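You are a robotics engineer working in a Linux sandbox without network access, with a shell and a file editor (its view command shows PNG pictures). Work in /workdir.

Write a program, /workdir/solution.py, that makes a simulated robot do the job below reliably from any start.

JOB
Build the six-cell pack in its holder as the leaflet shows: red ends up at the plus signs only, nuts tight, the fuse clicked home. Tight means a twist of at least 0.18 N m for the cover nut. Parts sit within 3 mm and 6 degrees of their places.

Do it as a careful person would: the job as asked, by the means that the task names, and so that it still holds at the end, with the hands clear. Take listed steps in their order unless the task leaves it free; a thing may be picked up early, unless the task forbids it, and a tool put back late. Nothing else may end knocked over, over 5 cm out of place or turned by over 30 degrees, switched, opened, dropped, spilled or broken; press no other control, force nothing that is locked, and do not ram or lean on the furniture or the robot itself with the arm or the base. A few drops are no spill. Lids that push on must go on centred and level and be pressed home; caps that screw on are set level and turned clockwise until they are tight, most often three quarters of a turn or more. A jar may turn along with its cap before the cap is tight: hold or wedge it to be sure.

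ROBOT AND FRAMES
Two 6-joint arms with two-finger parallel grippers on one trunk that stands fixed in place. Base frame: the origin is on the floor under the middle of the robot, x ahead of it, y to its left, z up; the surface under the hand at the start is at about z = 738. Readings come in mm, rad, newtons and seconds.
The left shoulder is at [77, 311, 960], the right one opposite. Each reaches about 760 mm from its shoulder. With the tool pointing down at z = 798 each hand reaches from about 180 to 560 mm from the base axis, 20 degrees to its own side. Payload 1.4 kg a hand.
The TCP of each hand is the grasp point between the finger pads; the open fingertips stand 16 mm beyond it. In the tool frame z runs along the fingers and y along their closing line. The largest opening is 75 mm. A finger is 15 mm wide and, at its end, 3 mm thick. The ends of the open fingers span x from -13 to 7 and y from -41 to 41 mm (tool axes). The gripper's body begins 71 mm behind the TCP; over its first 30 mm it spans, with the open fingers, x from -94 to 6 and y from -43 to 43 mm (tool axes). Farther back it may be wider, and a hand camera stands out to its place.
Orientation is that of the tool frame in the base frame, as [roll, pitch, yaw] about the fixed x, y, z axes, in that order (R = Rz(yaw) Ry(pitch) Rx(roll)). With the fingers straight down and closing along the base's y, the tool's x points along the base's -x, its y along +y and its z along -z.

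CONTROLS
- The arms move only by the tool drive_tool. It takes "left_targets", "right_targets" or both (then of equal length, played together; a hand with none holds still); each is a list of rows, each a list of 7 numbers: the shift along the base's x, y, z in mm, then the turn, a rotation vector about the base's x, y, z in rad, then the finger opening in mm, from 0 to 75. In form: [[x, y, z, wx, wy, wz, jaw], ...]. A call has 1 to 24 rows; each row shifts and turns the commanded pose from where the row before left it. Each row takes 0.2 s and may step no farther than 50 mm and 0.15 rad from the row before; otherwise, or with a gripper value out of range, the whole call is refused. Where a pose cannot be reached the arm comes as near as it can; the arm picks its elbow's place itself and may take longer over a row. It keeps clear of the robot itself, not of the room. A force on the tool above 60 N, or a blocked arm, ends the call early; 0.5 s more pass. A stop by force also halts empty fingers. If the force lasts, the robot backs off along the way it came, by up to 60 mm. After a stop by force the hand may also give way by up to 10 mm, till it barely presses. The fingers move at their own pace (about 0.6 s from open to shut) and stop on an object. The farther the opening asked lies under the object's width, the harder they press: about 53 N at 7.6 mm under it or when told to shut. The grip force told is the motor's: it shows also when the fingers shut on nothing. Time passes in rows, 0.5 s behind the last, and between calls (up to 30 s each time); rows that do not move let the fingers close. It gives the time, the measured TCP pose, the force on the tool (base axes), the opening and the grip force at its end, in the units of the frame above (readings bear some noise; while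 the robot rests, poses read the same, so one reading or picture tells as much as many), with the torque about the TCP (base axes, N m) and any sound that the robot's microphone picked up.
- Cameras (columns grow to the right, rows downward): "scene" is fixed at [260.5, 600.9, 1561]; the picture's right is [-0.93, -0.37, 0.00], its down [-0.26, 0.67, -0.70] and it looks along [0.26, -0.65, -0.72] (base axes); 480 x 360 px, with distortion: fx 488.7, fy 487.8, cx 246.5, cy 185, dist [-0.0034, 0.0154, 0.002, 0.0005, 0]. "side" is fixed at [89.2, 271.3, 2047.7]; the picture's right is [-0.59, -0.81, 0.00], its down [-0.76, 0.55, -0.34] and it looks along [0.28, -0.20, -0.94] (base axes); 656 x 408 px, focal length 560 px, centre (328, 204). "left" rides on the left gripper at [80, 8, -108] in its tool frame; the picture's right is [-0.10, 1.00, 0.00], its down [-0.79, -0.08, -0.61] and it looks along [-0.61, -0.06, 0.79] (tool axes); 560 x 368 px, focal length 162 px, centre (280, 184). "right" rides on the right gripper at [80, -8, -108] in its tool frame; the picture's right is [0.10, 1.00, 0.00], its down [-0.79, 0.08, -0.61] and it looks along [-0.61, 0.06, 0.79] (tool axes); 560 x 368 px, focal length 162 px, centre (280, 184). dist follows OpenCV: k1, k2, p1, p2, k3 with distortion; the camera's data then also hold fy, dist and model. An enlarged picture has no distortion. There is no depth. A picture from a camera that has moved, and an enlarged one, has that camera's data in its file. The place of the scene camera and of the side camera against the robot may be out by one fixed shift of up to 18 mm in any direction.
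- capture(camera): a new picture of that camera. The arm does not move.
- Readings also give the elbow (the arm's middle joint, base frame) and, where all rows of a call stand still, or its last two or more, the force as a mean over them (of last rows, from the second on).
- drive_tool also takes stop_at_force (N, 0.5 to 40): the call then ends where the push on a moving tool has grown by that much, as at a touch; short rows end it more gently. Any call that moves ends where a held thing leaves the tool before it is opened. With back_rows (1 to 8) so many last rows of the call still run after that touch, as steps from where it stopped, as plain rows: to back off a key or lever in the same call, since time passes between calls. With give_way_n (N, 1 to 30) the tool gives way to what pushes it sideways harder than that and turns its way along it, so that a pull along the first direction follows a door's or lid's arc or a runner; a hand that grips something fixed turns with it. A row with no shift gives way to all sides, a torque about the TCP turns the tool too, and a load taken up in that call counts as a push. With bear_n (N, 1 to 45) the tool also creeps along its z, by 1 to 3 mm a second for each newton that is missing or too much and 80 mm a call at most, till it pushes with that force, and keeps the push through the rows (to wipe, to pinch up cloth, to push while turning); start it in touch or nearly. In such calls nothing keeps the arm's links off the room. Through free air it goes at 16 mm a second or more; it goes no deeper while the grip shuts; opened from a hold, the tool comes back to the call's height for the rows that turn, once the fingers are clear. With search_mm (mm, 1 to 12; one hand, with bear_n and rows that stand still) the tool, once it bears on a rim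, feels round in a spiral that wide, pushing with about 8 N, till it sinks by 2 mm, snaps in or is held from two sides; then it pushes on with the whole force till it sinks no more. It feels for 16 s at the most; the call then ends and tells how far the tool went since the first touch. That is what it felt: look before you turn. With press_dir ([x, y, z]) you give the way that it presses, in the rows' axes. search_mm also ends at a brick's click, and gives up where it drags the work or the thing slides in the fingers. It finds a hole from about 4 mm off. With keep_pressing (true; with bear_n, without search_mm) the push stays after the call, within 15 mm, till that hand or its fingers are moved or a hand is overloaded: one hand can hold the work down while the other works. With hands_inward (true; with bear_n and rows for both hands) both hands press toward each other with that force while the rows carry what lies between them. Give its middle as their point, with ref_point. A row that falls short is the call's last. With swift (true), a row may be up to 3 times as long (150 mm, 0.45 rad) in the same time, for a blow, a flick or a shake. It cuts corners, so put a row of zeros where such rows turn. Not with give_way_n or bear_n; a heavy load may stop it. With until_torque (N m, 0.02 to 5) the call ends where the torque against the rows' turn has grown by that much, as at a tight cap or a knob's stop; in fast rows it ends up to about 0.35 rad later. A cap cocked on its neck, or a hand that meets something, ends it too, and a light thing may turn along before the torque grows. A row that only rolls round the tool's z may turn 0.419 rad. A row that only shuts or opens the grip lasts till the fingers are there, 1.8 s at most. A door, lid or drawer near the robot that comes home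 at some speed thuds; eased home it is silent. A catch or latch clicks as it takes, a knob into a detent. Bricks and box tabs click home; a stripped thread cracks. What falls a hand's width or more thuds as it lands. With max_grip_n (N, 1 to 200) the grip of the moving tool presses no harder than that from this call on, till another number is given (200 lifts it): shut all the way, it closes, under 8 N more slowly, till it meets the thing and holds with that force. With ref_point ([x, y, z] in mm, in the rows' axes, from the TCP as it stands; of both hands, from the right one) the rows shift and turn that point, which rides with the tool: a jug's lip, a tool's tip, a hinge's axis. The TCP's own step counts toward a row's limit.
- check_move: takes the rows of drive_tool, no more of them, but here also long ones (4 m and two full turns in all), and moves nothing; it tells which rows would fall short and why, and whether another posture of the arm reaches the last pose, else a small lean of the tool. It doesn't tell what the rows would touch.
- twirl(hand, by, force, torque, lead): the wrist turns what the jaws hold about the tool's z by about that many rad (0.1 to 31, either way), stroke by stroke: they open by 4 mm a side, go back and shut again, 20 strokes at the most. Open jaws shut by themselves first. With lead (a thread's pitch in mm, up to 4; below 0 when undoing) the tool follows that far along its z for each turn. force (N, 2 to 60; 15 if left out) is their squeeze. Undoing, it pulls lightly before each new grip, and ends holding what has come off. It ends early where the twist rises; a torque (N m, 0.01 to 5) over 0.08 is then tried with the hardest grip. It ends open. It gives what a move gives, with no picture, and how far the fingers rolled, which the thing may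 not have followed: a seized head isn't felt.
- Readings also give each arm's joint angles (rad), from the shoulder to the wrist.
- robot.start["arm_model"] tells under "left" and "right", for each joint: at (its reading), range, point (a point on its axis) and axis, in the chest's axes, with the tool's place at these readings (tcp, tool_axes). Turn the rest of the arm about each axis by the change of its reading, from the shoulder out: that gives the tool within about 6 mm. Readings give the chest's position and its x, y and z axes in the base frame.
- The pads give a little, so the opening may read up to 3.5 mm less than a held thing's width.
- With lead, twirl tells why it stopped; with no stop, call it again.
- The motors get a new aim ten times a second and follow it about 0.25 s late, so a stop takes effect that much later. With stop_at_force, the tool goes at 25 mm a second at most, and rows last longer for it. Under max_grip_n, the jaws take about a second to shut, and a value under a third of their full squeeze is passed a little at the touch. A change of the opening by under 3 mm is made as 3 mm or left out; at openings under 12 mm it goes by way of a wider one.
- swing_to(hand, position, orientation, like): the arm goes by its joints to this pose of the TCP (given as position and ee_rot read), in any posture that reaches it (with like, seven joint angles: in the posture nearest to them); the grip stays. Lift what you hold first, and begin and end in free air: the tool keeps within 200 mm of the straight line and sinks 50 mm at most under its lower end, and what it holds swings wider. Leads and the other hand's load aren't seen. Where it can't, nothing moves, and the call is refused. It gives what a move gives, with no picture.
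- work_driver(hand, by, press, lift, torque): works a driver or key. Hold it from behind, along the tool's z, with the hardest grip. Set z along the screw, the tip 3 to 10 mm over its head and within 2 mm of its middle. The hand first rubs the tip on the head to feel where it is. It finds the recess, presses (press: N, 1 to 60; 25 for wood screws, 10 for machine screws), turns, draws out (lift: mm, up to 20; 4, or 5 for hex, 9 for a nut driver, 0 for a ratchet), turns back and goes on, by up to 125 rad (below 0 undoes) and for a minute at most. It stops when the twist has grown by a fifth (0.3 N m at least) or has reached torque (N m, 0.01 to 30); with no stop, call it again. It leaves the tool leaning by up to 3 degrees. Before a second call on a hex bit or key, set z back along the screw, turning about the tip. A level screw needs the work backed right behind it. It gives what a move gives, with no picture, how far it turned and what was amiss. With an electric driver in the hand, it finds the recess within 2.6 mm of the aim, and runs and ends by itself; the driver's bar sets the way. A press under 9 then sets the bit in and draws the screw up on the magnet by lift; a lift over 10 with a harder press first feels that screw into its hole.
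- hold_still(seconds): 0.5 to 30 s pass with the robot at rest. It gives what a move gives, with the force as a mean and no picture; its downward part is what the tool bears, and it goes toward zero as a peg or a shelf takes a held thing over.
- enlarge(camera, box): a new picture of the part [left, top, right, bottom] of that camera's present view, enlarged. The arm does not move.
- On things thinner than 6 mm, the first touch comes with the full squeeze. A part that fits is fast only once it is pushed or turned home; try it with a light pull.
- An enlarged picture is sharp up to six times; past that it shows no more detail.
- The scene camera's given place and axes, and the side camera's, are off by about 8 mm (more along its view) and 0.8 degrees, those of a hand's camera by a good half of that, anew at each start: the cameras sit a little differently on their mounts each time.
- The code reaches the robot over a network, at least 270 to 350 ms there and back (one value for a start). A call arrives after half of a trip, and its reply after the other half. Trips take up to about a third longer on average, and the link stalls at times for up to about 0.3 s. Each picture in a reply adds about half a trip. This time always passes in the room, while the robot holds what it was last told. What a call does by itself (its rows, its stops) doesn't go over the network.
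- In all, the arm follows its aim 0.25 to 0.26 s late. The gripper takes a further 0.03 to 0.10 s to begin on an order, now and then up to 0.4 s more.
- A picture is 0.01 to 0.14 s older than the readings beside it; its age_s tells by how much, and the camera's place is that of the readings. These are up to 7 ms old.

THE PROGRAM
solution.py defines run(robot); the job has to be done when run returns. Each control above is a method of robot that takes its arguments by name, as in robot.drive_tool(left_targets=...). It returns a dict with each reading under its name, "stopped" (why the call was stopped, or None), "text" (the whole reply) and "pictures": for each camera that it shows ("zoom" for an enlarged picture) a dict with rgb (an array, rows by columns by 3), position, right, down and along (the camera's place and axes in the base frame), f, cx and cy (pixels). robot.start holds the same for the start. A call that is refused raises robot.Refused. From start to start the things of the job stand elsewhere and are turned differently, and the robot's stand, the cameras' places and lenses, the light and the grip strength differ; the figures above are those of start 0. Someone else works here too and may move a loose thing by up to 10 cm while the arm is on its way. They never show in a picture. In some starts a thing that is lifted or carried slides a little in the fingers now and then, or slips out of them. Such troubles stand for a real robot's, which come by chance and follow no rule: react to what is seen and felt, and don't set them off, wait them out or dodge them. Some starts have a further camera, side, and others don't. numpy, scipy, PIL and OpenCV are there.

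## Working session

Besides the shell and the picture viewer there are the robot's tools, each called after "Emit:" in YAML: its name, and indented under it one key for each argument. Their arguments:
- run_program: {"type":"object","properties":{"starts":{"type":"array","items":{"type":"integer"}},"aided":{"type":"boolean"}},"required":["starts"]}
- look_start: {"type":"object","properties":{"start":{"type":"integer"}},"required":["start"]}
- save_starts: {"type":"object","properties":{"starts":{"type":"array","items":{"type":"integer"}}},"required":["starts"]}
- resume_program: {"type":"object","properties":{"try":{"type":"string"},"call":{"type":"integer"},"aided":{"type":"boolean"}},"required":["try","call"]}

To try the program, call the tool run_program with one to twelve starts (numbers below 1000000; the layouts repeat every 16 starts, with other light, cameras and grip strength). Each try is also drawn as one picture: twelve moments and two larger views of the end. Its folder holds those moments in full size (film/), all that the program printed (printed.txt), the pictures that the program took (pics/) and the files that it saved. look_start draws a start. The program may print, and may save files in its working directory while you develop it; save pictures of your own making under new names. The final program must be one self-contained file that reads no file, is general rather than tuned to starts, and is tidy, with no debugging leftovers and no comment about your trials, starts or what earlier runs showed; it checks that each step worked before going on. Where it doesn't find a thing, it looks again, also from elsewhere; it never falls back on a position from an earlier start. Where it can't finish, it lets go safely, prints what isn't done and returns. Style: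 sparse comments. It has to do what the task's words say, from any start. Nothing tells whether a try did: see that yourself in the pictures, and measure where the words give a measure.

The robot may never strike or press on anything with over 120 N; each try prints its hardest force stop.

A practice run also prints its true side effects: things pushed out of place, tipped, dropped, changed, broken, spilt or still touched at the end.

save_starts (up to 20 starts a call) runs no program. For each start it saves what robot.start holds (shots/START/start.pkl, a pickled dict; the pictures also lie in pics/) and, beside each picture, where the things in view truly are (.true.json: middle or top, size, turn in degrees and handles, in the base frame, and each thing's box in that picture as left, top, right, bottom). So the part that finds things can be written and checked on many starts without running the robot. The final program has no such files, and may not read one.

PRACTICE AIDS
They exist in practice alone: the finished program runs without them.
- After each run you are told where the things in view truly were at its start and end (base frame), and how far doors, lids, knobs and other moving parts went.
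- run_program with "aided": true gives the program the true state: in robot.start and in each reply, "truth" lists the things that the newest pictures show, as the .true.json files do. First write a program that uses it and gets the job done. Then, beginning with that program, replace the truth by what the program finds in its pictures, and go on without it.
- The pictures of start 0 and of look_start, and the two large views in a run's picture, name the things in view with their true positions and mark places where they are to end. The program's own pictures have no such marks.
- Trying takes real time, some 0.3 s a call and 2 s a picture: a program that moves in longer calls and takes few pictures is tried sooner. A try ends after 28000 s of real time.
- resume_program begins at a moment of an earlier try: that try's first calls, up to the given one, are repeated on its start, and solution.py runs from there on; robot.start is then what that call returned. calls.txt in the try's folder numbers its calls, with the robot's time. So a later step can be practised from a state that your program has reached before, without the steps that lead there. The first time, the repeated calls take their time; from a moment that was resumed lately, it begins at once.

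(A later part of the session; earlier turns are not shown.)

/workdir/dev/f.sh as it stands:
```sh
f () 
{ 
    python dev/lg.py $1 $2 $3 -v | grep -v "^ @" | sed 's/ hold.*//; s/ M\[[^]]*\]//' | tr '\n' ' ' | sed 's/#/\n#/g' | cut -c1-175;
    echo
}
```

Emit:
run_program:
  starts: [211,212,223,224,225,226,227,228,231,232,233,234]
  aided: true

```text
start 211: the program ran to its end; ended at 1380 s after 760 calls; force stops 0; side effects: none; picture: runs/054_start211/film.png
truly, at the start (base frame, mm): round cell middle [415.0, 414.0, 765.0], turned -156.0 degrees; round cell middle [524.0, 263.0, 771.0], turned -180.0 degrees; round cell middle [367.0, 138.0, 765.0], turned 40.0 degrees; round cell middle [596.0, 264.0, 771.0], turned -180.0 degrees; round cell middle [632.0, 341.0, 765.0], turned -129.0 degrees; round cell middle [632.0, 264.0, 771.0], turned -180.0 degrees; contact board middle [315.0, -6.0, 734.0], turned -129.0 degrees; pack cover middle [457.0, -262.0, 763.0], turned 76.0 degrees; cover nut middle [446.0, -33.0, 736.0], turned 126.0 degrees; cover nut middle [481.0, -87.0, 736.0], turned 141.0 degrees; plug-in fuse middle [512.0, 191.0, 739.0], turned -29.0 degrees; fuse block middle [483.0, 190.0, 739.0], turned -96.0 degrees; cell block middle [542.0, 264.0, 743.0], turned 0.0 degrees; cell case middle [529.0, 59.0, 787.0], turned -92.0 degrees
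truly, at the end (base frame, mm): round cell middle [518.0, 89.0, 778.0], turned -126.0 degrees; round cell middle [541.0, 40.0, 778.0], turned 134.0 degrees; round cell middle [541.0, 64.0, 778.0], turned 39.0 degrees; round cell middle [542.0, 88.0, 778.0], turned 133.0 degrees; round cell middle [516.0, 39.0, 778.0], turned 142.0 degrees; round cell middle [517.0, 65.0, 778.0], turned 133.0 degrees; contact board middle [530.0, 64.0, 817.0], turned -92.0 degrees; pack cover middle [530.0, 65.0, 802.0], turned 89.0 degrees; cover nut middle [528.0, 18.0, 830.0], turned 30.0 degrees; cover nut middle [531.0, 110.0, 830.0], turned 32.0 degrees; plug-in fuse middle [529.0, 65.0, 841.0], turned 88.0 degrees; fuse block middle [481.0, 190.0, 739.0], turned -97.0 degrees; cell block middle [540.0, 264.0, 743.0], turned 0.0 degrees
The pack is built.

start 212: the program ran to its end; ended at 1298 s after 698 calls; force stops 0; side effects: none; picture: runs/054_start212/film.png
truly, at the start (base frame, mm): round cell middle [354.0, 223.0, 772.0], turned -7.0 degrees; round cell middle [468.0, 292.0, 778.0], turned -175.0 degrees; round cell middle [323.0, 304.0, 747.0], turned 91.0 degrees; round cell middle [540.0, 299.0, 778.0], turned -175.0 degrees; round cell middle [517.0, 359.0, 772.0], turned 93.0 degrees; round cell middle [576.0, 302.0, 778.0], turned -175.0 degrees; contact board middle [346.0, -27.0, 741.0], turned 73.0 degrees; pack cover middle [630.0, 134.0, 770.0], turned 37.0 degrees; cover nut middle [480.0, -53.0, 743.0], turned -138.0 degrees; cover nut middle [520.0, -144.0, 743.0], turned 17.0 degrees; plug-in fuse middle [330.0, 88.0, 741.0], turned 51.0 degrees; cell case middle [507.0, 75.0, 794.0], turned -85.0 degrees; fuse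 block middle [415.0, 196.0, 746.0], turned -85.0 degrees; cell block middle [486.0, 293.0, 750.0], turned 5.0 degrees
truly, at the end (base frame, mm): round cell middle [519.0, 82.0, 785.0], turned -6.0 degrees; round cell middle [522.0, 57.0, 785.0], turned 140.0 degrees; round cell middle [497.0, 55.0, 785.0], turned -147.0 degrees; round cell middle [517.0, 106.0, 785.0], turned 140.0 degrees; round cell middle [492.0, 104.0, 785.0], turned -5.0 degrees; round cell middle [494.0, 79.0, 785.0], turned 140.0 degrees; contact board middle [507.0, 80.0, 824.0], turned -84.0 degrees; pack cover middle [507.0, 81.0, 809.0], turned 96.0 degrees; cover nut middle [502.0, 126.0, 836.0], turned 81.0 degrees; cover nut middle [511.0, 34.0, 836.0], turned 62.0 degrees; plug-in fuse middle [507.0, 80.0, 848.0], turned 97.0 degrees; cell block middle [485.0, 294.0, 750.0], turned 6.0 degrees; fuse block middle [415.0, 196.0, 746.0], turned -85.0 degrees; cell case middle [507.0, 75.0, 794.0], turned -84.0 degrees
The pack is built.

start 223: the program ran to its end; ended at 1318 s after 736 calls; force stops 0; side effects: none; picture: runs/054_start223/film.png
truly, at the start (base frame, mm): round cell middle [321.0, 119.0, 770.0], turned 12.0 degrees; round cell middle [514.0, 182.0, 776.0], turned -178.0 degrees; round cell middle [323.0, 211.0, 770.0], turned 146.0 degrees; round cell middle [586.0, 185.0, 776.0], turned -178.0 degrees; round cell middle [597.0, 92.0, 770.0], turned -57.0 degrees; round cell middle [622.0, 186.0, 776.0], turned -178.0 degrees; contact board middle [363.0, -25.0, 739.0], turned 36.0 degrees; pack cover middle [489.0, -319.0, 768.0], turned 85.0 degrees; cover nut middle [512.0, -129.0, 741.0], turned -54.0 degrees; cover nut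 middle [613.0, -232.0, 741.0], turned -35.0 degrees; plug-in fuse middle [369.0, 115.0, 739.0], turned -97.0 degrees; fuse block middle [465.0, 99.0, 744.0], turned -90.0 degrees; cell block middle [532.0, 183.0, 748.0], turned 2.0 degrees; cell case middle [544.0, -31.0, 791.0], turned -90.0 degrees
truly, at the end (base frame, mm): round cell middle [556.0, -26.0, 783.0], turned -5.0 degrees; round cell middle [557.0, -50.0, 783.0], turned 149.0 degrees; round cell middle [532.0, -1.0, 783.0], turned 168.0 degrees; round cell middle [557.0, -1.0, 783.0], turned 148.0 degrees; round cell middle [532.0, -50.0, 783.0], turned -85.0 degrees; round cell middle [532.0, -26.0, 783.0], turned 149.0 degrees; contact board middle [544.0, -27.0, 821.0], turned -91.0 degrees; pack cover middle [544.0, -26.0, 807.0], turned 90.0 degrees; cover nut middle [544.0, 20.0, 834.0], turned -85.0 degrees; cover nut middle [544.0, -72.0, 834.0], turned 19.0 degrees; plug-in fuse middle [544.0, -26.0, 846.0], turned 90.0 degrees; cell block middle [531.0, 183.0, 748.0], turned 2.0 degrees; fuse block middle [465.0, 99.0, 744.0], turned -90.0 degrees
contact board: the contact board is not as it was seen
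The pack is built.

start 224: the program ran to its end; ended at 1306 s after 758 calls; force stops 0; side effects: none; picture: runs/054_start224/film.png
truly, at the start (base frame, mm): round cell middle [355.0, 91.0, 773.0], turned 73.0 degrees; round cell middle [462.0, 180.0, 779.0], turned 180.0 degrees; round cell middle [426.0, 180.0, 779.0], turned 180.0 degrees; round cell middle [534.0, 179.0, 779.0], turned 180.0 degrees; round cell middle [637.0, 9.0, 773.0], turned -22.0 degrees; round cell middle [570.0, 179.0, 779.0], turned 180.0 degrees; contact board middle [298.0, -80.0, 742.0], turned 0.0 degrees; pack cover middle [569.0, -236.0, 772.0], turned 86.0 degrees; cover nut middle [429.0, -84.0, 744.0], turned 43.0 degrees; cover nut middle [461.0, -161.0, 744.0], turned 156.0 degrees; plug-in fuse middle [398.0, -25.0, 743.0], turned -121.0 degrees; cell case middle [530.0, -80.0, 795.0], turned -97.0 degrees; fuse block middle [466.0, 58.0, 747.0], turned -97.0 degrees; cell block middle [480.0, 179.0, 751.0], turned 0.0 degrees
truly, at the end (base frame, mm): round cell middle [543.0, -77.0, 786.0], turned 34.0 degrees; round cell middle [545.0, -52.0, 786.0], turned 174.0 degrees; round cell middle [521.0, -49.0, 786.0], turned -128.0 degrees; round cell middle [540.0, -101.0, 786.0], turned 141.0 degrees; round cell middle [516.0, -98.0, 786.0], turned -42.0 degrees; round cell middle [518.0, -73.0, 786.0], turned 144.0 degrees; contact board middle [531.0, -75.0, 825.0], turned -97.0 degrees; pack cover middle [531.0, -75.0, 811.0], turned 83.0 degrees; cover nut middle [525.0, -121.0, 838.0], turned 104.0 degrees; cover nut middle [536.0, -30.0, 838.0], turned 69.0 degrees; plug-in fuse middle [531.0, -75.0, 849.0], turned 83.0 degrees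; cell block middle [478.0, 179.0, 751.0], turned 0.0 degrees; fuse block middle [466.0, 58.0, 747.0], turned -97.0 degrees
The pack is built.

start 225: the program ran to its end; ended at 1391 s after 765 calls; force stops 0; side effects: none; picture: runs/054_start225/film.png
truly, at the start (base frame, mm): round cell middle [343.0, 159.0, 780.0], turned -117.0 degrees; round cell middle [495.0, 290.0, 786.0], turned -171.0 degrees; round cell middle [385.0, 183.0, 780.0], turned -81.0 degrees; round cell middle [566.0, 301.0, 786.0], turned -171.0 degrees; round cell middle [683.0, 177.0, 780.0], turned 89.0 degrees; round cell middle [602.0, 307.0, 786.0], turned -171.0 degrees; contact board middle [457.0, -188.0, 749.0], turned 116.0 degrees; pack cover middle [660.0, 14.0, 778.0], turned 104.0 degrees; cover nut middle [482.0, -67.0, 751.0], turned -143.0 degrees; cover nut middle [550.0, -72.0, 751.0], turned 95.0 degrees; plug-in fuse middle [354.0, 63.0, 749.0], turned 25.0 degrees; cell case middle [561.0, 51.0, 802.0], turned -85.0 degrees; fuse block middle [470.0, 172.0, 754.0], turned -85.0 degrees; cell block middle [513.0, 293.0, 758.0], turned 9.0 degrees
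truly, at the end (base frame, mm): round cell middle [573.0, 56.0, 793.0], turned -118.0 degrees; round cell middle [571.0, 81.0, 793.0], turned 154.0 degrees; round cell middle [546.0, 78.0, 793.0], turned -96.0 degrees; round cell middle [575.0, 32.0, 793.0], turned 151.0 degrees; round cell middle [550.0, 30.0, 793.0], turned 17.0 degrees; round cell middle [549.0, 54.0, 793.0], turned 155.0 degrees; contact board middle [561.0, 55.0, 832.0], turned -84.0 degrees; pack cover middle [561.0, 56.0, 817.0], turned 96.0 degrees; cover nut middle [565.0, 9.0, 845.0], turned 126.0 degrees; cover nut middle [557.0, 101.0, 845.0], turned 72.0 degrees; plug-in fuse middle [561.0, 55.0, 856.0], turned 96.0 degrees; cell block middle [508.0, 292.0, 758.0], turned 9.0 degrees; fuse block middle [470.0, 172.0, 754.0], turned -85.0 degrees
The pack is built.

start 226: the program ran to its end; ended at 1186 s after 657 calls; force stops 0; side effects: none; picture: runs/054_start226/film.png
truly, at the start (base frame, mm): round cell middle [364.0, 250.0, 768.0], turned 103.0 degrees; round cell middle [475.0, 244.0, 774.0], turned 169.0 degrees; round cell middle [285.0, 232.0, 768.0], turned -142.0 degrees; round cell middle [546.0, 230.0, 774.0], turned 169.0 degrees; round cell middle [368.0, 343.0, 768.0], turned 79.0 degrees; round cell middle [581.0, 223.0, 774.0], turned 169.0 degrees; contact board middle [383.0, -232.0, 737.0], turned 105.0 degrees; pack cover middle [623.0, -262.0, 767.0], turned -98.0 degrees; cover nut middle [318.0, 36.0, 739.0], turned 7.0 degrees; cover nut middle [467.0, -119.0, 739.0], turned -180.0 degrees; plug-in fuse middle [259.0, 89.0, 738.0], turned 13.0 degrees; cell block middle [493.0, 241.0, 746.0], turned -11.0 degrees; fuse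 block middle [440.0, 158.0, 742.0], turned -96.0 degrees; cell case middle [506.0, 21.0, 790.0], turned -96.0 degrees
truly, at the end (base frame, mm): round cell middle [519.0, 24.0, 781.0], turned 91.0 degrees; round cell middle [517.0, -1.0, 781.0], turned 129.0 degrees; round cell middle [497.0, 51.0, 781.0], turned -130.0 degrees; round cell middle [521.0, 48.0, 781.0], turned 128.0 degrees; round cell middle [492.0, 2.0, 781.0], turned 13.0 degrees; round cell middle [494.0, 26.0, 781.0], turned 129.0 degrees; contact board middle [507.0, 25.0, 820.0], turned -96.0 degrees; pack cover middle [507.0, 25.0, 806.0], turned -96.0 degrees; cover nut middle [512.0, 70.0, 833.0], turned -30.0 degrees; cover nut middle [501.0, -21.0, 833.0], turned 174.0 degrees; plug-in fuse middle [507.0, 25.0, 844.0], turned 84.0 degrees; cell block middle [492.0, 241.0, 746.0], turned -11.0 degrees; fuse block middle [440.0, 158.0, 742.0], turned -96.0 degrees
The pack is built.

start 227: the program ran to its end; ended at 1543 s after 821 calls; force stops 0; side effects: none; picture: runs/054_start227/film.png
truly, at the start (base frame, mm): round cell middle [414.0, 415.0, 765.0], turned -156.0 degrees; round cell middle [523.0, 264.0, 771.0], turned -180.0 degrees; round cell middle [367.0, 138.0, 765.0], turned 40.0 degrees; round cell middle [595.0, 264.0, 771.0], turned -180.0 degrees; round cell middle [632.0, 341.0, 765.0], turned -129.0 degrees; round cell middle [631.0, 264.0, 771.0], turned -180.0 degrees; contact board middle [315.0, -6.0, 734.0], turned -129.0 degrees; pack cover middle [457.0, -262.0, 763.0], turned 76.0 degrees; cover nut middle [446.0, -33.0, 736.0], turned 126.0 degrees; cover nut middle [481.0, -87.0, 736.0], turned 141.0 degrees; plug-in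 fuse middle [512.0, 192.0, 739.0], turned -29.0 degrees; fuse block middle [482.0, 190.0, 739.0], turned -96.0 degrees; cell block middle [541.0, 264.0, 743.0], turned 0.0 degrees; cell case middle [529.0, 59.0, 787.0], turned -92.0 degrees
truly, at the end (base frame, mm): round cell middle [518.0, 89.0, 778.0], turned -125.0 degrees; round cell middle [517.0, 65.0, 778.0], turned 135.0 degrees; round cell middle [541.0, 64.0, 778.0], turned 33.0 degrees; round cell middle [540.0, 40.0, 778.0], turned 130.0 degrees; round cell middle [516.0, 41.0, 778.0], turned -75.0 degrees; round cell middle [542.0, 89.0, 778.0], turned 132.0 degrees; contact board middle [530.0, 64.0, 817.0], turned -91.0 degrees; pack cover middle [529.0, 65.0, 802.0], turned 88.0 degrees; cover nut middle [528.0, 18.0, 830.0], turned 25.0 degrees; cover nut middle [531.0, 110.0, 830.0], turned 64.0 degrees; plug-in fuse middle [529.0, 65.0, 841.0], turned 90.0 degrees; cell block middle [536.0, 264.0, 743.0], turned 0.0 degrees; fuse block middle [479.0, 191.0, 739.0], turned -97.0 degrees
red-up cell: stopped in row 5 (left hand): the held thing left the tool; the commanded pose is now the measured one
red-up cell: stopped in row 4 (left hand): the held thing left the tool; the commanded pose is now the measured one
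The pack is built.

start 228: the program ran to its end; ended at 1408 s after 769 calls; force stops 0; side effects: none; picture: runs/054_start228/film.png
truly, at the start (base frame, mm): round cell middle [354.0, 223.0, 772.0], turned -7.0 degrees; round cell middle [468.0, 292.0, 778.0], turned -175.0 degrees; round cell middle [322.0, 311.0, 747.0], turned 90.0 degrees; round cell middle [540.0, 299.0, 778.0], turned -175.0 degrees; round cell middle [517.0, 359.0, 772.0], turned 93.0 degrees; round cell middle [576.0, 302.0, 778.0], turned -175.0 degrees; contact board middle [346.0, -27.0, 741.0], turned 73.0 degrees; pack cover middle [630.0, 134.0, 770.0], turned 37.0 degrees; cover nut middle [480.0, -53.0, 743.0], turned -138.0 degrees; cover nut middle [520.0, -144.0, 743.0], turned 17.0 degrees; plug-in fuse middle [330.0, 88.0, 741.0], turned 51.0 degrees; fuse block middle [415.0, 196.0, 746.0], turned -85.0 degrees; cell block middle [486.0, 293.0, 750.0], turned 5.0 degrees; cell case middle [507.0, 75.0, 794.0], turned -85.0 degrees
truly, at the end (base frame, mm): round cell middle [519.0, 81.0, 785.0], turned -11.0 degrees; round cell middle [521.0, 57.0, 785.0], turned 140.0 degrees; round cell middle [497.0, 55.0, 785.0], turned -97.0 degrees; round cell middle [517.0, 105.0, 785.0], turned 140.0 degrees; round cell middle [493.0, 103.0, 785.0], turned -6.0 degrees; round cell middle [494.0, 79.0, 785.0], turned 141.0 degrees; contact board middle [507.0, 79.0, 824.0], turned -85.0 degrees; pack cover middle [507.0, 80.0, 809.0], turned 95.0 degrees; cover nut middle [503.0, 125.0, 836.0], turned 101.0 degrees; cover nut middle [511.0, 34.0, 836.0], turned 66.0 degrees; plug-in fuse middle [507.0, 80.0, 848.0], turned 95.0 degrees; cell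 block middle [484.0, 293.0, 750.0], turned 5.0 degrees; fuse block middle [415.0, 196.0, 746.0], turned -85.0 degrees; cell case middle [507.0, 75.0, 794.0], turned -85.0 degrees
red-up cell: the red-up cell is not as it was seen
The pack is built.

start 231: the program ran to its end; ended at 1292 s after 727 calls; force stops 0; side effects: none; picture: runs/054_start231/film.png
truly, at the start (base frame, mm): round cell middle [509.0, 186.0, 769.0], turned -63.0 degrees; round cell middle [489.0, 94.0, 775.0], turned 180.0 degrees; round cell middle [427.0, 164.0, 769.0], turned -46.0 degrees; round cell middle [561.0, 93.0, 775.0], turned 180.0 degrees; round cell middle [610.0, 171.0, 769.0], turned 109.0 degrees; round cell middle [597.0, 93.0, 775.0], turned 180.0 degrees; contact board middle [334.0, -79.0, 738.0], turned -65.0 degrees; pack cover middle [388.0, -240.0, 767.0], turned 118.0 degrees; cover nut middle [513.0, -254.0, 740.0], turned 25.0 degrees; cover nut middle [503.0, -392.0, 740.0], turned -83.0 degrees; plug-in fuse middle [297.0, 16.0, 738.0], turned 74.0 degrees; fuse block middle [426.0, 4.0, 743.0], turned -90.0 degrees; cell case middle [505.0, -126.0, 791.0], turned -90.0 degrees; cell block middle [507.0, 93.0, 747.0], turned 0.0 degrees; video antenna middle [460.0, 698.0, 777.0], turned -90.0 degrees; thumb nut middle [343.0, 797.0, 740.0], turned -90.0 degrees
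truly, at the end (base frame, mm): round cell middle [493.0, -97.0, 782.0], turned -34.0 degrees; round cell middle [517.0, -97.0, 782.0], turned 165.0 degrees; round cell middle [517.0, -122.0, 782.0], turned -79.0 degrees; round cell middle [517.0, -146.0, 782.0], turned 167.0 degrees; round cell middle [492.0, -146.0, 782.0], turned 92.0 degrees; round cell middle [492.0, -121.0, 782.0], turned 166.0 degrees; contact board middle [506.0, -121.0, 821.0], turned -91.0 degrees; pack cover middle [506.0, -121.0, 806.0], turned -91.0 degrees; cover nut middle [506.0, -75.0, 833.0], turned -27.0 degrees; cover nut middle [505.0, -167.0, 833.0], turned 4.0 degrees; plug-in fuse middle [506.0, -121.0, 845.0], turned 89.0 degrees; video antenna middle [460.0, 698.0, 777.0], turned -90.0 degrees; cell case middle [505.0, -126.0, 791.0], turned -91.0 degrees; cell block middle [505.0, 94.0, 747.0], turned 0.0 degrees
nut: the nut is not as it was seen
The pack is built.

start 232: the program ran to its end; ended at 1528 s after 858 calls; force stops 0; side effects: none; picture: runs/054_start232/film.png
truly, at the start (base frame, mm): round cell middle [438.0, 266.0, 777.0], turned -130.0 degrees; round cell middle [561.0, 208.0, 783.0], turned -179.0 degrees; round cell middle [543.0, 297.0, 777.0], turned 48.0 degrees; round cell middle [633.0, 210.0, 783.0], turned -179.0 degrees; round cell middle [443.0, 108.0, 777.0], turned 21.0 degrees; round cell middle [669.0, 210.0, 783.0], turned -179.0 degrees; contact board middle [421.0, -33.0, 746.0], turned 87.0 degrees; pack cover middle [469.0, -314.0, 776.0], turned -115.0 degrees; cover nut middle [628.0, -125.0, 748.0], turned 27.0 degrees; cover nut middle [526.0, -184.0, 748.0], turned 73.0 degrees; plug-in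 fuse middle [485.0, -30.0, 747.0], turned 28.0 degrees; cell case middle [589.0, -23.0, 799.0], turned -89.0 degrees; fuse block middle [507.0, 105.0, 751.0], turned -89.0 degrees
truly, at the end (base frame, mm): round cell middle [578.0, -43.0, 790.0], turned -144.0 degrees; round cell middle [601.0, 7.0, 790.0], turned 154.0 degrees; round cell middle [577.0, 6.0, 790.0], turned 80.0 degrees; round cell middle [602.0, -42.0, 790.0], turned 172.0 degrees; round cell middle [601.0, -17.0, 790.0], turned -3.0 degrees; round cell middle [576.0, -18.0, 790.0], turned 171.0 degrees; contact board middle [590.0, -17.0, 829.0], turned -89.0 degrees; pack cover middle [589.0, -17.0, 815.0], turned -89.0 degrees; cover nut middle [588.0, 28.0, 842.0], turned -56.0 degrees; cover nut middle [590.0, -64.0, 842.0], turned 43.0 degrees; plug-in fuse middle [589.0, -18.0, 853.0], turned 89.0 degrees; cell block middle [575.0, 209.0, 755.0], turned 1.0 degrees; fuse block middle [507.0, 105.0, 751.0], turned -89.0 degrees
red-up cell: stopped in row 5 (left hand): the held thing left the tool; the commanded pose is now the measured one
The pack is built.

start 233: the program ran to its end; ended at 1444 s after 762 calls; force stops 0; side effects: none; picture: runs/054_start233/film.png
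truly, at the start (base frame, mm): round cell middle [470.0, 75.0, 773.0], turned 178.0 degrees; round cell middle [541.0, 72.0, 773.0], turned 178.0 degrees; round cell middle [409.0, 112.0, 767.0], turned 104.0 degrees; round cell middle [613.0, 70.0, 773.0], turned 178.0 degrees; round cell middle [550.0, 138.0, 767.0], turned -98.0 degrees; round cell middle [649.0, 68.0, 773.0], turned 178.0 degrees; contact board middle [358.0, -176.0, 736.0], turned 173.0 degrees; pack cover middle [663.0, -62.0, 765.0], turned 131.0 degrees; cover nut middle [584.0, -272.0, 738.0], turned -161.0 degrees; cover nut middle [547.0, -358.0, 738.0], turned 167.0 degrees; plug-in fuse middle [344.0, -59.0, 736.0], turned -110.0 degrees; fuse block middle [480.0, -4.0, 741.0], turned -95.0 degrees; cell case middle [548.0, -140.0, 789.0], turned -95.0 degrees; cell block middle [559.0, 72.0, 745.0], turned -2.0 degrees; video antenna middle [568.0, 685.0, 775.0], turned -95.0 degrees
truly, at the end (base frame, mm): round cell middle [538.0, -110.0, 780.0], turned -140.0 degrees; round cell middle [558.0, -161.0, 780.0], turned 175.0 degrees; round cell middle [560.0, -137.0, 780.0], turned 82.0 degrees; round cell middle [562.0, -112.0, 780.0], turned 145.0 degrees; round cell middle [533.0, -159.0, 780.0], turned -135.0 degrees; round cell middle [536.0, -134.0, 780.0], turned 145.0 degrees; contact board middle [549.0, -137.0, 819.0], turned -95.0 degrees; pack cover middle [549.0, -136.0, 804.0], turned -95.0 degrees; cover nut middle [552.0, -90.0, 832.0], turned -140.0 degrees; cover nut middle [544.0, -182.0, 832.0], turned -175.0 degrees; plug-in fuse middle [549.0, -135.0, 843.0], turned 85.0 degrees; cell case middle [548.0, -140.0, 789.0], turned -95.0 degrees
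The pack is built.

start 234: the program ran to its end; ended at 1484 s after 811 calls; force stops 0; side effects: none; picture: runs/054_start234/film.png
truly, at the start (base frame, mm): round cell middle [385.0, 91.0, 780.0], turned 112.0 degrees; round cell middle [505.0, 286.0, 786.0], turned 178.0 degrees; round cell middle [319.0, 215.0, 780.0], turned 152.0 degrees; round cell middle [577.0, 284.0, 786.0], turned 178.0 degrees; round cell middle [609.0, 188.0, 780.0], turned -144.0 degrees; round cell middle [613.0, 283.0, 786.0], turned 178.0 degrees; contact board middle [669.0, -171.0, 749.0], turned -114.0 degrees; pack cover middle [656.0, 15.0, 779.0], turned 102.0 degrees; cover nut middle [478.0, -149.0, 751.0], turned 77.0 degrees; cover nut middle [547.0, -251.0, 751.0], turned -80.0 degrees; plug-in fuse middle [445.0, 76.0, 754.0], turned 143.0 degrees; cell block middle [523.0, 286.0, 758.0], turned -2.0 degrees; fuse block middle [440.0, 198.0, 754.0], turned -92.0 degrees
truly, at the end (base frame, mm): round cell middle [529.0, 71.0, 793.0], turned 107.0 degrees; round cell middle [530.0, 96.0, 793.0], turned 132.0 degrees; round cell middle [505.0, 96.0, 793.0], turned 140.0 degrees; round cell middle [529.0, 47.0, 793.0], turned 128.0 degrees; round cell middle [504.0, 47.0, 793.0], turned 141.0 degrees; round cell middle [504.0, 72.0, 793.0], turned 133.0 degrees; contact board middle [517.0, 71.0, 832.0], turned -91.0 degrees; pack cover middle [517.0, 71.0, 818.0], turned 89.0 degrees; cover nut middle [516.0, 25.0, 845.0], turned 121.0 degrees; cover nut middle [518.0, 117.0, 845.0], turned -83.0 degrees; plug-in fuse middle [517.0, 71.0, 856.0], turned 88.0 degrees; fuse block middle [440.0, 198.0, 754.0], turned -92.0 degrees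; cell block middle [521.0, 289.0, 758.0], turned -2.0 degrees
truly, parts that move: flasher power switch turns from -7 (shut) to 7 (open) degrees: -7 at the start, -7 to -7 on the way, -7 at the end
The pack is built.
```

```bash
cd /workdir; cp -r src src_054; . dev/f.sh; for s in 227 232 223 228 231; do grep -n "^>>" runs/054_start$s/log.txt | grep -v built | while IFS=: read ln rest; do echo "== $s $rest"; sed -n "$((ln-7)),$((ln-1))p" runs/054_start$s/log.txt | sed 's/ M\[[^]]*\]//; s/  */ /g' | cut -c1-170; done; done
```

```text
== 227 >> red-up cell: stopped in row 5 (left hand): the held thing left the tool; the commanded pose is now the measured one
#108 l pick<fetch n4 [622.4 353.7 798.5] y-0 t45 miss[1.9 0.9 0.4] F[-6 -1 3] w40.7/0 
#109 l trim<pick n1 [622.4 353.7 798.5] y-0 t45 miss[-0.2 0.4 -2. ] F[-2 0 0] w40.7/0 
#110 l trim<pick n1 [622.4 353.7 798.5] y-0 t45 miss[-1.1 -0.2 -2.5] F[ 5 0 -1] w40.7/0 
#111 l trim<pick n1 [622.4 353.7 798.5] y-0 t45 miss[-1.8 0.3 -3.4] F[-3 0 0] w40.7/0 
#112 l pick<fetch grip 0 F[0 2 0] w19.9/58
 NOTE 113 stopped in row 5 (left hand): the held thing left the tool; the commanded pose is now the measured one
#113 l pick<fetch n5 [622.4 353.7 838.5] y-0 t45 miss[1.7 0.4 2.3] F[0 0 0] w0.0/37 
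== 227 >> red-up cell: stopped in row 4 (left hand): the held thing left the tool; the commanded pose is now the measured one
 @150 sight_held<pick PLUS_CELL s0.75 n102 [480.9 453.1 776.5] [ 89.4 1. -35.3] moved[-0. -0.1 -0. ] 0.0s
 @150 sight_held<pick PLUS_CELL s0.76 n104 [481.1 453.3 776.4] [ 89.4 1. -35.3] moved[-2.8 -3.8 1.2] 0.0s
 @150 sight_held<pick PLUS_CELL s0.66 n89 [478.7 450.1 777.1] [ 88.9 1. -35.6] moved[ 0.5 0.7 -0.6] 0.0s
 @150 sight_held<pick PLUS_CELL s0.75 n102 [481. 453.1 776.5] [ 89.4 1. -35.3] moved[-0.1 -0.2 0. ] 0.0s
 @150 sight_held<pick PLUS_CELL s0.76 n104 [481.1 453.3 776.4] [ 89.4 1. -35.3] moved[-2.9 -3.8 1.3] 0.0s
 NOTE 151 stopped in row 4 (left hand): the held thing left the tool; the commanded pose is now the measured one
#151 l cross<travel n31 [290.1 307.3 852.9] y90 t-49 miss[154.1 87.8 15.7] F[0 0 0] w0.0/33 
== 232 >> red-up cell: stopped in row 5 (left hand): the held thing left the tool; the commanded pose is now the measured one
 @79 sight<pick PLUS_CELL s0.96 n237 [441.2 271. 744.3] [ 0.2 -0.3 90. ] moved[ 0.1 -0. -0.1] 0.1s
#80 l pick<fetch n4 [433.9 270.6 813.1] y-0 t50 miss[ 2.2 -0.2 3.1] F[0 0 1] w40.7/0 
#81 l trim<pick n1 [433.9 270.6 813.1] y-0 t50 miss[-1.3 -0.5 -0.6] F[-1 0 -2] w40.7/0 
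#82 l trim<pick n1 [433.9 270.6 813.1] y-0 t50 miss[-0.7 0.2 -0.3] F[0 0 0] w40.7/0 
#83 l pick<fetch grip 0 F[-1 -1 0] w19.6/57
 NOTE 84 stopped in row 5 (left hand): the held thing left the tool; the commanded pose is now the measured one
#84 l pick<fetch n5 [433.9 270.6 853.1] y-0 t50 miss[-0.9 -0.3 -2.6] F[-1 0 -1] w0.0/35 
== 223 >> contact board: the contact board is not as it was seen
 RISE red-down cell 0.42
STEP 6 call 238 t=351/180 cpu 37
PICK contact board left ease 1.12 w49.0 sw0 x0 from [352.8 -24.2 753.3] y36 t45 to [538.6 -14.7 837.1] y-90 t45
#240 l cross<travel n27 [352.7 -24. 802.7] y36 t45 miss[ 1. -0.1 1.7] F[ 1 -5 -1] w68.8/0 
 @241 sight<pick BOARD s0.09 n69 [367.6 -0.4 738. ] [-0.5 -0.1 35.6] moved[ 9.1 19.6 0.9] 0.1s
 @241 sight<pick BOARD s0.06 n44 [354.5 -19. 740.8] [-0.5 -0.1 34.6] moved[-4. 1. 3.6] 0.2s
 @241 sight<pick BOARD s0.10 n78 [367.7 0.4 741.7] [-0.5 -0.1 35.7] moved[0.1 0.9 3.7] 0.2s
== 228 >> red-up cell: the red-up cell is not as it was seen
#121 l let_go<set_down grip 32 F[ 0 0 -2] w31.8/0
#122 l let_go<set_down n4 [290.1 177.1 803.8] y90 t-14 miss[ 0.1 0.9 -0.8] F[-3 0 1] w31.8/0 
PICK red-up cell left ease 1.83 w21.0 sw0 x0 from [290. 173.3 760.8] y-90 t-25 to [482.7 75.4 835.3] y-22 t65
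#124 l cross<travel n48 [290. 173.3 821.8] y-90 t-25 miss[ 1.3 1.2 -2.5] F[ 2 -4 -2] w41.0/0 
 @125 sight<pick PLUS_CELL s0.01 n2 [276.2 239.2 752.5] [90. -0. -2.3] moved[-13.8 -0.8 0. ] 0.0s
 @125 sight<pick PLUS_CELL s0.01 n2 [291.3 234.5 746.4] [90. -0. 4.6] moved[ 1.3 -5.5 -6. ] 0.1s
 @125 sight<pick PLUS_CELL s0.01 n2 [277.2 235.3 752.5] [90. -0. -4.] moved[ 1. -3.9 -0. ] 0.1s
== 231 >> nut: the nut is not as it was seen
#366 r cross<travel n17 [ 491.3 -401.5 809.1] y-15 t10 miss[ 1.2 -1.9 1.7] F[1 0 1] w38.0/0 
 @367 sight<pick NUT s1.00 n94 [ 488.8 -403.3 737.6] [-0.1 0. 75. ] moved[-5.4 -1. -0.9] 0.0s
 @367 sight<pick NUT s1.00 n93 [ 488.8 -403.3 737.6] [-0.1 0. 75. ] moved[-5.4 -1. -1. ] 0.0s
#368 r pick<fetch n4 [ 485.9 -402.5 778.2] y-15 t10 miss[ 1.5 -1.8 3.2] F[0 0 2] w38.0/0 
#369 r trim<pick n1 [ 485.9 -402.5 778.2] y-15 t10 miss[-0.2 -0.9 -0.9] F[-6 2 1] w38.0/0 
 @370 sight<pick NUT s0.00 n0 [ 490.1 -404. 738. ] [-0.1 0. 75. ] moved[ 1.4 -0.7 0.4] 0.0s
 @370 sight<pick NUT s0.00 n0 [ 490.1 -404. 738. ] [-0.1 0. 75. ] moved[ 1.4 -0.7 0.4] 0.0s
```

```bash
cd /workdir; for f in runs/03[3-8]_start*/log.txt runs/047_start*/log.txt runs/05[1-4]_start*/log.txt; do awk -v f=$(echo $f | sed 's/runs.//; s/.log.txt//; s/_start/./') '/^PICK/{p=$2" "$3; for(i=1;i<=NF;i++) if($i ~ /^t-?[0-9]+$/){t=$i;break}; np++} /pick<fetch grip 0/{w=$NF} /NOTE.*left the tool/{r=$6; getline; print f, "pick#"np, p, t, w, "row",r, $3, $4}' $f; done; echo; cat runs/05[2-4]_start*/log.txt | awk '/^PICK/{p=$2" "$3} /pick<fetch grip 0/{ if(p ~ /cell/){split(substr($NF,2),a,"/"); h[int(a[1]*4)/4]++}} END{for(k in h) print k,h[k]}' | sort -n | tr '\n' ';'
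```

```text
033.17 pick#8 contact board t5 w48.1/50 row 6 set_down<fetch n6
033.17 pick#12 nut left t40 w16.6/50 row 3 tighten<finish n18
033.22 pick#5 red-down cell t50 w20.3/55 row 5 pick<fetch n5
033.25 pick#1 red-up cell t26 w19.6/58 row 1 cross<travel n40
034.18 pick#2 red-up cell t40 w19.9/50 row 5 pick<fetch n5
036.47 pick#10 nut right t40 w16.6/55 row 10 tighten<finish n20
037.48 pick#2 red-up cell t45 w20.0/53 row 5 pick<fetch n5
037.53 pick#2 red-up cell t35 w19.7/61 row 5 pick<fetch n5
038.54 pick#12 fuse left t17 w28.1/55 row 1 set_down<fetch n6
038.62 pick#11 nut right t45 w15.6/55 row 7 tighten<finish n21
038.65 pick#6 red-down cell t35 w19.8/50 row 5 pick<fetch n5
038.70 pick#5 red-down cell t50 w19.9/55 row 5 pick<fetch n5
052.62 pick#4 red-down cell t30 w19.8/55 row 4 cross<travel n17
053.212 pick#5 red-down cell t41 w20.2/54 row 5 pick<fetch n5
053.221 pick#7 contact board t20 w47.9/59 row 5 pick<fetch n5
054.227 pick#3 red-up cell t45 w19.9/58 row 5 pick<fetch n5
054.227 pick#4 red-up cell t40 w19.9/58 row 4 cross<travel n31
054.232 pick#2 red-up cell t51 w19.6/57 row 5 pick<fetch n5

0 1;19.25 4;19.5 63;19.75 83;20 62;20.25 12;20.5 3;
```

```bash
cd /workdir; python dev/build.py final; awk 'length>120{print FILENAME": "FNR": "length}' solution.py; python -m pyflakes solution.py 2>&1 | head; grep -n "#" solution.py; grep -n "open(\|print(\|truth\|sleep" solution.py; cat src/a_geom.py src/c_shapes.py; sed -n 1,150p src/b_vision.py
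```

```text
1803 lines
python3.13: No module named pyflakes
15:# ---------------------------------------------------------------- geometry
84:# -------------------------------------------------------------- kinematics
134:# ------------------------------------------------- shapes and model fitting
464:# ---------------------------------------------------------------- the things
465:# Holder and case: origin on the plate under the case's middle, x toward the yellow plug, signs at -y.
531:# ------------------------------------------------------------------ one arm
536:STRETCH = 185  # mm between aim and tool; a little more, and the arm counts as blocked
757:# ------------------------------------------------------ clearance and grasps
974:# ------------------------------------------------------------ finding things
1141:# ------------------------------------------------------ looking and handling
1149:# swivel: how far askew the fingers come down, to turn the thing as they shut.
1150:# then: the other hand's plan to take it over.
1466:# ------------------------------------------------------------------ the job
1478:# Heights of a part's origin over the plate: where it is clear of all, where it enters, where it may be let go
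1479:# if it sticks, where it is let go. play: how far off it may be as it enters. ends: how far from its middle it
1480:# enters. push: the most that it is urged with (N).
1489:# To press with shut fingers, and with a grip: their opening, the point of the tool that comes to the part's top,
1490:# the yaws that will do, and the greatest force.
1783:                print(f"{kind.name}: {trouble}")
1798:        print(f"Stopping: {trouble}.")
1802:    print("Not done: " + ", ".join(kind.name for kind, _ in LEAFLET[done:]) if LEAFLET[done:] else "The pack is built.")
"""Builds the six-cell pack: cells, contact board, cover, nuts, fuse."""
import collections
import contextlib
import functools
import itertools
import operator
import re

import cv2
import numpy as np
from scipy.optimize import least_squares
from scipy.spatial import ConvexHull
from scipy.spatial.transform import Rotation

# ---------------------------------------------------------------- geometry

EX, EY, EZ = np.eye(3)
inv, norm = np.linalg.inv, np.linalg.norm
rad = np.radians
FIRST = operator.itemgetter(0)


def unit(v):
    return v / np.maximum(norm(v, axis=-1, keepdims=True), 1e-9)


def rot(v):
    return Rotation.from_rotvec(v).as_matrix()


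def rotvec(R):
    return Rotation.from_matrix(R[:3, :3]).as_rotvec()


def pose(p=(0, 0, 0), R=np.eye(3)):
    T = np.eye(4)
    T[:3, :3], T[:3, 3] = R, p
    return T


def flat(p, yaw=0.0):
    return pose(p, rot(EZ * yaw))


def apply(T, X):
    return np.asarray(X, float) @ T[:3, :3].T + T[:3, 3]


def twist(v):
    return pose(v[:3], rot(v[3:]))


def untwist(T):
    return np.r_[T[:3, 3], rotvec(T)]


def shifted(T, d):
    return pose(T[:3, 3] + d, T[:3, :3])


def turned(T, v, about):
    return pose(about + rot(v) @ (T[:3, 3] - about), rot(v) @ T[:3, :3])


def between(a, b):
    """The shortest rotation vector that takes direction a to direction b."""
    c = np.cross(a, b)
    return unit(c) * np.arctan2(norm(c), a @ b)


def wrap(a, period=2 * np.pi):
    return (a + period / 2) % period - period / 2


def heading(v):
    return np.arctan2(v[1], v[0])


def tool(p, yaw, tilt):
    """Fingers closing level, leaning by tilt toward the heading yaw."""
    return pose(p, rot(EZ * yaw) @ rot(-EY * tilt) @ np.diag([-1.0, 1.0, -1.0]))


# -------------------------------------------------------------- kinematics

SIDE = {"left": 1.0, "right": -1.0}
Q_LOW = np.array([-2.58, -1.535, 0.55, -1.535, 0.035, -2.059])
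Q_HIGH = np.array([3.01, 2.059, 3.054, 1.535, 3.106, 2.059])
FLANGE = pose((-44, 0, -166.3), np.diag([-1.0, 1.0, -1.0]))


def links(hand, q):
    s, a = SIDE[hand], q - np.pi / 2
    steps = [((60, 300 * s, 960), -s * q[0] * EZ), ((20, 0, 0), q[1] * EY), ((0, 0, 264), a[2] * EY),
             ((245, 0, 60), a[3] * EY), ((0, 0, -74), s * a[4] * EX), ((0, 0, 0), s * q[5] * EZ)]
    turns = rot([v for _, v in steps])
    frames = [pose(p, R) for (p, _), R in zip(steps, turns)] + [FLANGE]
    return list(itertools.accumulate(frames, np.matmul))


def forward(hand, q):
    return links(hand, q)[-1]


def levers(hand, q):
    """Takes a force and torque at the tool (N, N m) to the torques in the joints."""
    frames, s = np.array(links(hand, q)), SIDE[hand]
    axes = np.einsum("nij,nj->ni", frames[:6, :3, :3], (-s * EZ, EY, EY, EY, s * EX, s * EZ))
    return np.c_[np.cross(axes, frames[6, :3, 3] - frames[:6, :3, 3]) / 1000, axes]


def joints(hand, T):
    """The joint angles at a pose or, if it is too far off, as near to it as the elbow allows."""
    s, fore = SIDE[hand], np.hypot(245, 60)
    wrist = T[:3, 3] - 166.3 * T[:3, 2] - 44 * T[:3, 0] - (60, 300 * s, 960)
    azimuth = heading(wrist)
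    wrist, x, z = np.array([wrist, T[:3, 0], T[:3, 2]]) @ rot(EZ * azimuth)
    pitch, lean = np.arctan2(-z[0], -z[2]), np.arcsin(np.clip(z[1], -1, 1))
    out, up = wrist[0] + 74 * np.sin(pitch) - 20, wrist[2] + 74 * np.cos(pitch)
    span = min(max(np.hypot(out, up), 60), 511)
    shoulder = np.arctan2(out, up) - np.arccos((264**2 + span**2 - fore**2) / (2 * 264 * span))
    elbow = np.pi - np.arccos((264**2 + fore**2 - span**2) / (2 * 264 * fore)) + np.arctan2(60, 245)
    x = x @ rot(EY * pitch) @ rot(EX * lean)
    return np.array([-s * azimuth, shoulder, elbow, pitch - shoulder - elbow + np.pi,
                     np.pi / 2 + s * lean, s * heading(-x)])


def leeway(hand, T):
    """How far (rad) the tightest joint is from its end at this pose."""
    q = joints(hand, T)
    return min((q - Q_LOW).min(), (Q_HIGH - q).min())


# ---------------------------------------------------------------- the things
# Holder and case: origin on the plate under the case's middle, x toward the yellow plug, signs at -y.

PLATE, DECK, PITCH, POST, POST_TOP = 8.6, 30.3, 24.5, 46.0, 95.2
CELL_R, CELL_H, CELL_SEAT = 10.5, 70.0, 4.0
BOARD_W, BOARD_H, COVER_H, SOCKET_H, NUT_H = 49.0, 6.0, 54.3, 12.0, 11.8
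BOTH = (-1, 1)

HOLDER = [box((0, 0, -PLATE / 2), (159.2, 109.7, PLATE), "wood", 2.5)]
HOLDER += [drum(71 * s, 46.3 * t, 3.5, 0, 1.5, "metal", rims=(1,), sides=False) for s in BOTH for t in BOTH]
HOLDER += [box((0, 33.6 * s, 4.6), (121, 4, 9.2), "white", 2.5) for s in BOTH]
HOLDER += [box((58.5 * s, 0, 4.6), (4, 63.2, 9.2), "white", 2.5) for s in BOTH]

CASE = [box((0, 0, DECK / 2), (109.3, 59.7, DECK), "case", 2), box((59.2, 0, 22), (9, 15.6, 8.2), "yellow")]
CASE += [drum(POST * s, 0, 2.35, DECK, POST_TOP - 1, "metal", 1, rims=()) for s in BOTH]
CASE += [drum(POST * s, 0, 1.45, POST_TOP - 1, POST_TOP, "metal", rims=(1,), sides=False) for s in BOTH]
CASE += [spot(i * PITCH, s * PITCH / 2, 11.77, DECK, "hole", 2) for i in (-1, 0, 1) for s in BOTH]
CASE += [box((i * PITCH, -29.85, 20.1), (16.1, 0.1, 14.2), "red" if i else "white") for i in (-1, 0, 1)]
CASE += [box((s * PITCH, -29.85, 20.1), size, "white") for s in BOTH for size in ((10.5, 0.2, 2.7), (2.7, 0.2, 10.5))]
CASE += [box((0, -29.85, 20.1), (10.4, 0.2, 2.5), "hole")]

PLUS_CELL = [drum(0, 0, CELL_R, 0, 58.2, "teal"), drum(0, 0, CELL_R, 58.2, 68.3, "red", rims=()),
             drum(0, 0, 9.75, 68.3, 69.8, "red", 1, rims=(1,), sides=False), spot(0, 0, 8.05, 69.8, "white", 1),
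             drum(0, 0, 4.0, 69.8, 70.4, "metal", 1, rims=(1,), sides=False)]
MINUS_CELL = [drum(0, 0, CELL_R, 0.5, 11.8, "red"), drum(0, 0, CELL_R, 11.8, 69, "teal", rims=()),
              drum(0, 0, 9.75, 69, 70, "teal", 1, rims=(1,), sides=False), spot(0, 0, 8.03, 70, "metal", 0.7)]

BOARD = [box((0, 0, BOARD_H / 2), (102, BOARD_W, BOARD_H), "white"), box((0, 0, 6.75), (77.9, 46.8, 1.5), "green")]
BOARD += [box((i * PITCH, 0, 7.75), (6.9, 31.9, 0.5), "metal") for i in (-1, 0, 1)]
BOARD += [box((12.3 * s, 12 * t, 8.2), (6, 6, 0.1), "case") for s in BOTH for t in BOTH]
BOARD += [drum(POST * s, 0, 4.7, BOARD_H, 8.1, "brass", 1, sides=False) for s in BOTH]
BOARD += [spot(POST * s, 0, 2.8, 8.1, "metal", 1) for s in BOTH]
BOARD += [box((45, 15.45 * s, 7), (11, 15.9, 2), "yellow") for s in BOTH]

COVER = [box((0, 0, 25.9), (110.2, 58, 51.8), "glass", 2), box((0, 0, 53.05), (110.2, 58, 2.5), "lid"),
         box((0, 0, COVER_H + SOCKET_H / 2), (32.7, 10.5, SOCKET_H), "lid", 1)]
COVER += [spot(POST * s, 0, 3.05, COVER_H, "metal", 0.8) for s in BOTH]

NUT = [drum(0, 0, 8.3, 0, 1, "red", 0.8, rims=(0,), sides=False), drum(0, 0, 8.83, 1, 10.4, "red", 0.8, rims=()),
       drum(0, 0, 7.85, 10.4, NUT_H, "red", 0.8, rims=(1,), sides=False), spot(0, 0, 2.75, NUT_H, "hole", 0.7)]

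FUSE = [box((0, 0, 10.1), (29, 9, 20.2), "orange", 1)]
FUSE += [box((7.9 * s, 0, -5.75), (7.6, 1, 11.5), "metal", 1) for s in BOTH]

CELL_BLOCK = [box((0, 0, 13), (223.5, 51.8, 26), "block", 3)]
CELL_BLOCK += [spot(36 * i - 90, 0, 12, 26, "brass", 2) for i in range(6)]
FUSE_BLOCK = [box((0, 0, 3.4), (56, 45.7, 6.8), "block"), box((0, 0, 12.6), (36.7, 14.3, 11.7), "block")]


@functools.cache
def fingers(opening):
    """Both fingers in the tool frame."""
    shape = []
    for s in BOTH:
        def at(x, out, z):
            return x, s * (opening / 2 + 0.0236 * (16 - z) + out), z

        tip, heel, bend, back = at(5.5, 0, 16), at(-5.5, 0, 16), at(-21, 0, 0), at(-52.5, 0, -45)
        outer, knee, root = at(5.5, 3, 16), at(6, 6.8, -10.8), at(7, 24.7, -62)
        shape.append(Solid([tip, heel, bend, back, outer, knee, at(-5.5, 3, 16), at(-21, 4.2, 0), at(-52.5, 5.7, -45),
                            at(6.7, 0, -45), at(6.7, 6.8, -45)], "finger",
                           [(tip, heel), (heel, bend), (bend, back), (outer, knee), (tip, outer)], 0.6))
        shape.append(Solid([knee, root, at(6, 0, -10.8), at(7, 0, -62), at(-60, 0, -62), at(-60, 24.7, -62)], "finger",
                           [(knee, root)]))
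    return shape


# ------------------------------------------------- shapes and model fitting

PAINT = {
    "table": (125, 125, 128), "wood": (205, 160, 122), "block": (170, 138, 88), "white": (228, 228, 228),
    "case": (74, 74, 77), "hole": (22, 22, 22), "red": (200, 52, 50), "yellow": (235, 205, 85),
    "teal": (45, 125, 140), "green": (45, 125, 75), "orange": (245, 140, 50), "brass": (150, 120, 40),
    "lid": (68, 70, 75), "glass": (125, 140, 148), "finger": (38, 38, 38), "metal": (np.nan,) * 3,
}


def tone(rgb):
    return np.log(np.asarray(rgb, np.float32) + 14.0)


class Solid:
    """A convex piece: its bounding planes, and points along the edges that are worth looking for."""

    def __init__(self, corners, paint, lines=(), step=1.5):
        self.corners = np.array(corners, float)
        planes = ConvexHull(self.corners).equations
        planes = planes[np.unique(planes.round(5), axis=0, return_index=True)[1]]
        self.normals, self.offsets = planes[:, :3], -planes[:, 3]
        self.middle = self.corners.mean(0)
        self.radius = norm(self.corners - self.middle, axis=1).max()
        self.paint = np.array(PAINT[paint], float)
        self.points, self.tangents, self.barrel = np.zeros((0, 3)), np.zeros((0, 3)), None
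        for a, b in lines:
            a, b = np.array(a, float), np.array(b, float)
            n = max(2, int(round(norm(b - a) / step)))
            self.add(a + np.outer((np.arange(n) + 0.5) / n, b - a), np.tile(unit(b - a), (n, 1)))

    def add(self, points, tangents):
        self.points, self.tangents = np.vstack([self.points, points]), np.vstack([self.tangents, tangents])

    def edges(self, eye):
        if self.barrel is None:
            return self.points, self.tangents
        x, y, r, heights = self.barrel
        to_eye = eye[:2] - (x, y)
        spread = np.arccos(min(1.0, r / max(norm(to_eye), 1e-6)))
        sides = [np.c_[np.tile((x + r * np.cos(a), y + r * np.sin(a)), (len(heights), 1)), heights]
                 for a in (heading(to_eye) - spread, heading(to_eye) + spread)]
        return np.vstack([self.points, *sides]), np.vstack([self.tangents, np.tile(EZ, (2 * len(heights), 1))])


def box(middle, size, paint, step=1.5):
    signs = np.array(list(itertools.product((-1, 1), repeat=3)))
    corners = np.array(middle) + signs * np.array(size) / 2
    thin = int(np.argmin(size))
    lines = [(corners[i], corners[j]) for i, j in itertools.combinations(range(8), 2)
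             if (signs[i] != signs[j]).sum() == 1
             and (size[thin] > 0.3 or signs[i, thin] == signs[j, thin] == np.sign(middle[thin]))]
    return Solid(corners, paint, lines, step)


def drum(x, y, r, z0, z1, paint, step=1.5, rims=(0, 1), sides=True):
    a = np.arange(24) * np.pi / 12
    solid = Solid([(x + r * np.cos(t), y + r * np.sin(t), z) for t in a for z in (z0, z1)], paint)
    a = np.linspace(0, 2 * np.pi, max(12, int(round(2 * np.pi * r / step))), endpoint=False)
    for z in np.array((z0, z1))[list(rims)]:
        solid.add(np.c_[x + r * np.cos(a), y + r * np.sin(a), 0 * a + z], np.c_[-np.sin(a), np.cos(a), 0 * a])
    if sides:
        n = max(2, int(round((z1 - z0) / step)))
        solid.barrel = (x, y, r, z0 + (z1 - z0) * (np.arange(n) + 0.5) / n)
    return solid


def spot(x, y, r, z, paint, step=1.2):
    return drum(x, y, r, z - 0.05, z + 0.05, paint, step, rims=(1,), sides=False)


def corners_of(shape):
    return np.vstack([s.corners for s in shape])


def cast(shape, T, eye, rays, grow=0.0):
    """Distance to the first hit along each unit ray, and the colour expected there."""
    eye, rays = apply(inv(T), eye), rays @ T[:3, :3]
    depth, colour = np.full(len(rays), np.inf), np.tile(np.array(PAINT["table"], float), (len(rays), 1))
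    middles, radii = np.array([s.middle for s in shape]) - eye, np.array([s.radius for s in shape]) + 2 * abs(grow)
    passing = (middles @ rays.T) ** 2 > ((middles**2).sum(1) - radii**2)[:, None]
    for i in np.flatnonzero(passing.any(1)):
        s, near = shape[i], np.flatnonzero(passing[i])
        slope = rays[near] @ s.normals.T
        t = (s.offsets + grow - s.normals @ eye) / np.where(abs(slope) < 1e-9, 1e-9, slope)
        enter = np.where(slope < 0, t, -np.inf)
        first = enter.max(1)
        hit = (first < np.where(slope >= 0, t, np.inf).min(1)) & (first > 0) & (first < depth[near])
        upward = s.normals[enter[hit].argmax(1)] @ T[2, :3]
        depth[near[hit]] = first[hit]
        colour[near[hit]] = np.outer(0.58 + 0.42 * np.clip(upward, -0.3, 1), s.paint)
    return depth, colour


def camera_pose(picture):
    U, _, V = np.linalg.svd(np.c_[picture["right"], picture["down"], picture["along"]])
    return pose(picture["position"], U @ V)


class View:
    """One picture, with the true pose of its camera."""

    def __init__(self, picture, T, arm=None, q=None):
        self.picture, self.rgb, self.T = picture, picture["rgb"], T
        self.arm, self.q, self.tool = arm, q, arm and T @ inv(arm.eye)
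        self.f = np.full(2, float(picture["f"]))
        self.centre = np.array([picture["cx"], picture["cy"]]) - 0.5
        self.size = np.array(self.rgb.shape[1::-1])

    def smooth(self):
        return cv2.GaussianBlur(self.rgb.astype(np.float32), (0, 0), 0.7)

    def shades(self):
        """Each pixel's colour against that of the grey table."""
        return tone(self.smooth) - self.arm.grey

    def project(self, X):
        c = apply(inv(self.T), X)
        return self.centre + self.f * c[..., :2] / np.maximum(c[..., 2:], 1.0)

    def rays(self, uv):
        xy = (np.asarray(uv, float) - self.centre) / self.f
        return unit(np.concatenate([xy, np.ones_like(xy[..., :1])], -1)) @ self.T[:3, :3].T

    def on_level(self, uv, z):
        d = self.rays(uv)
        return self.T[:3, 3] + d * (z - self.T[2, 3]) / np.minimum(d[..., 2:], -1e-3)

    def inside(self, uv, border=3):
        return ((uv >= border) & (uv < self.size - 1 - border)).all(-1)

    def sample(self, image, uv):
        uv = uv.astype(np.float32)
        return cv2.remap(image, uv[..., 0], uv[..., 1], cv2.INTER_LINEAR, borderMode=cv2.BORDER_REPLICATE)


def shape_edges(shape, eye):
    return map(np.vstack, zip(*(s.edges(eye) for s in shape)))


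class Outline:
    """The edges of a shape that a view should show, each with the change of colour across it.

    Faint edges may or may not show, as the light falls.
    """
```

```bash
cd /workdir; cp solution.py out/solution_055.py
```

```text
(no output)
```

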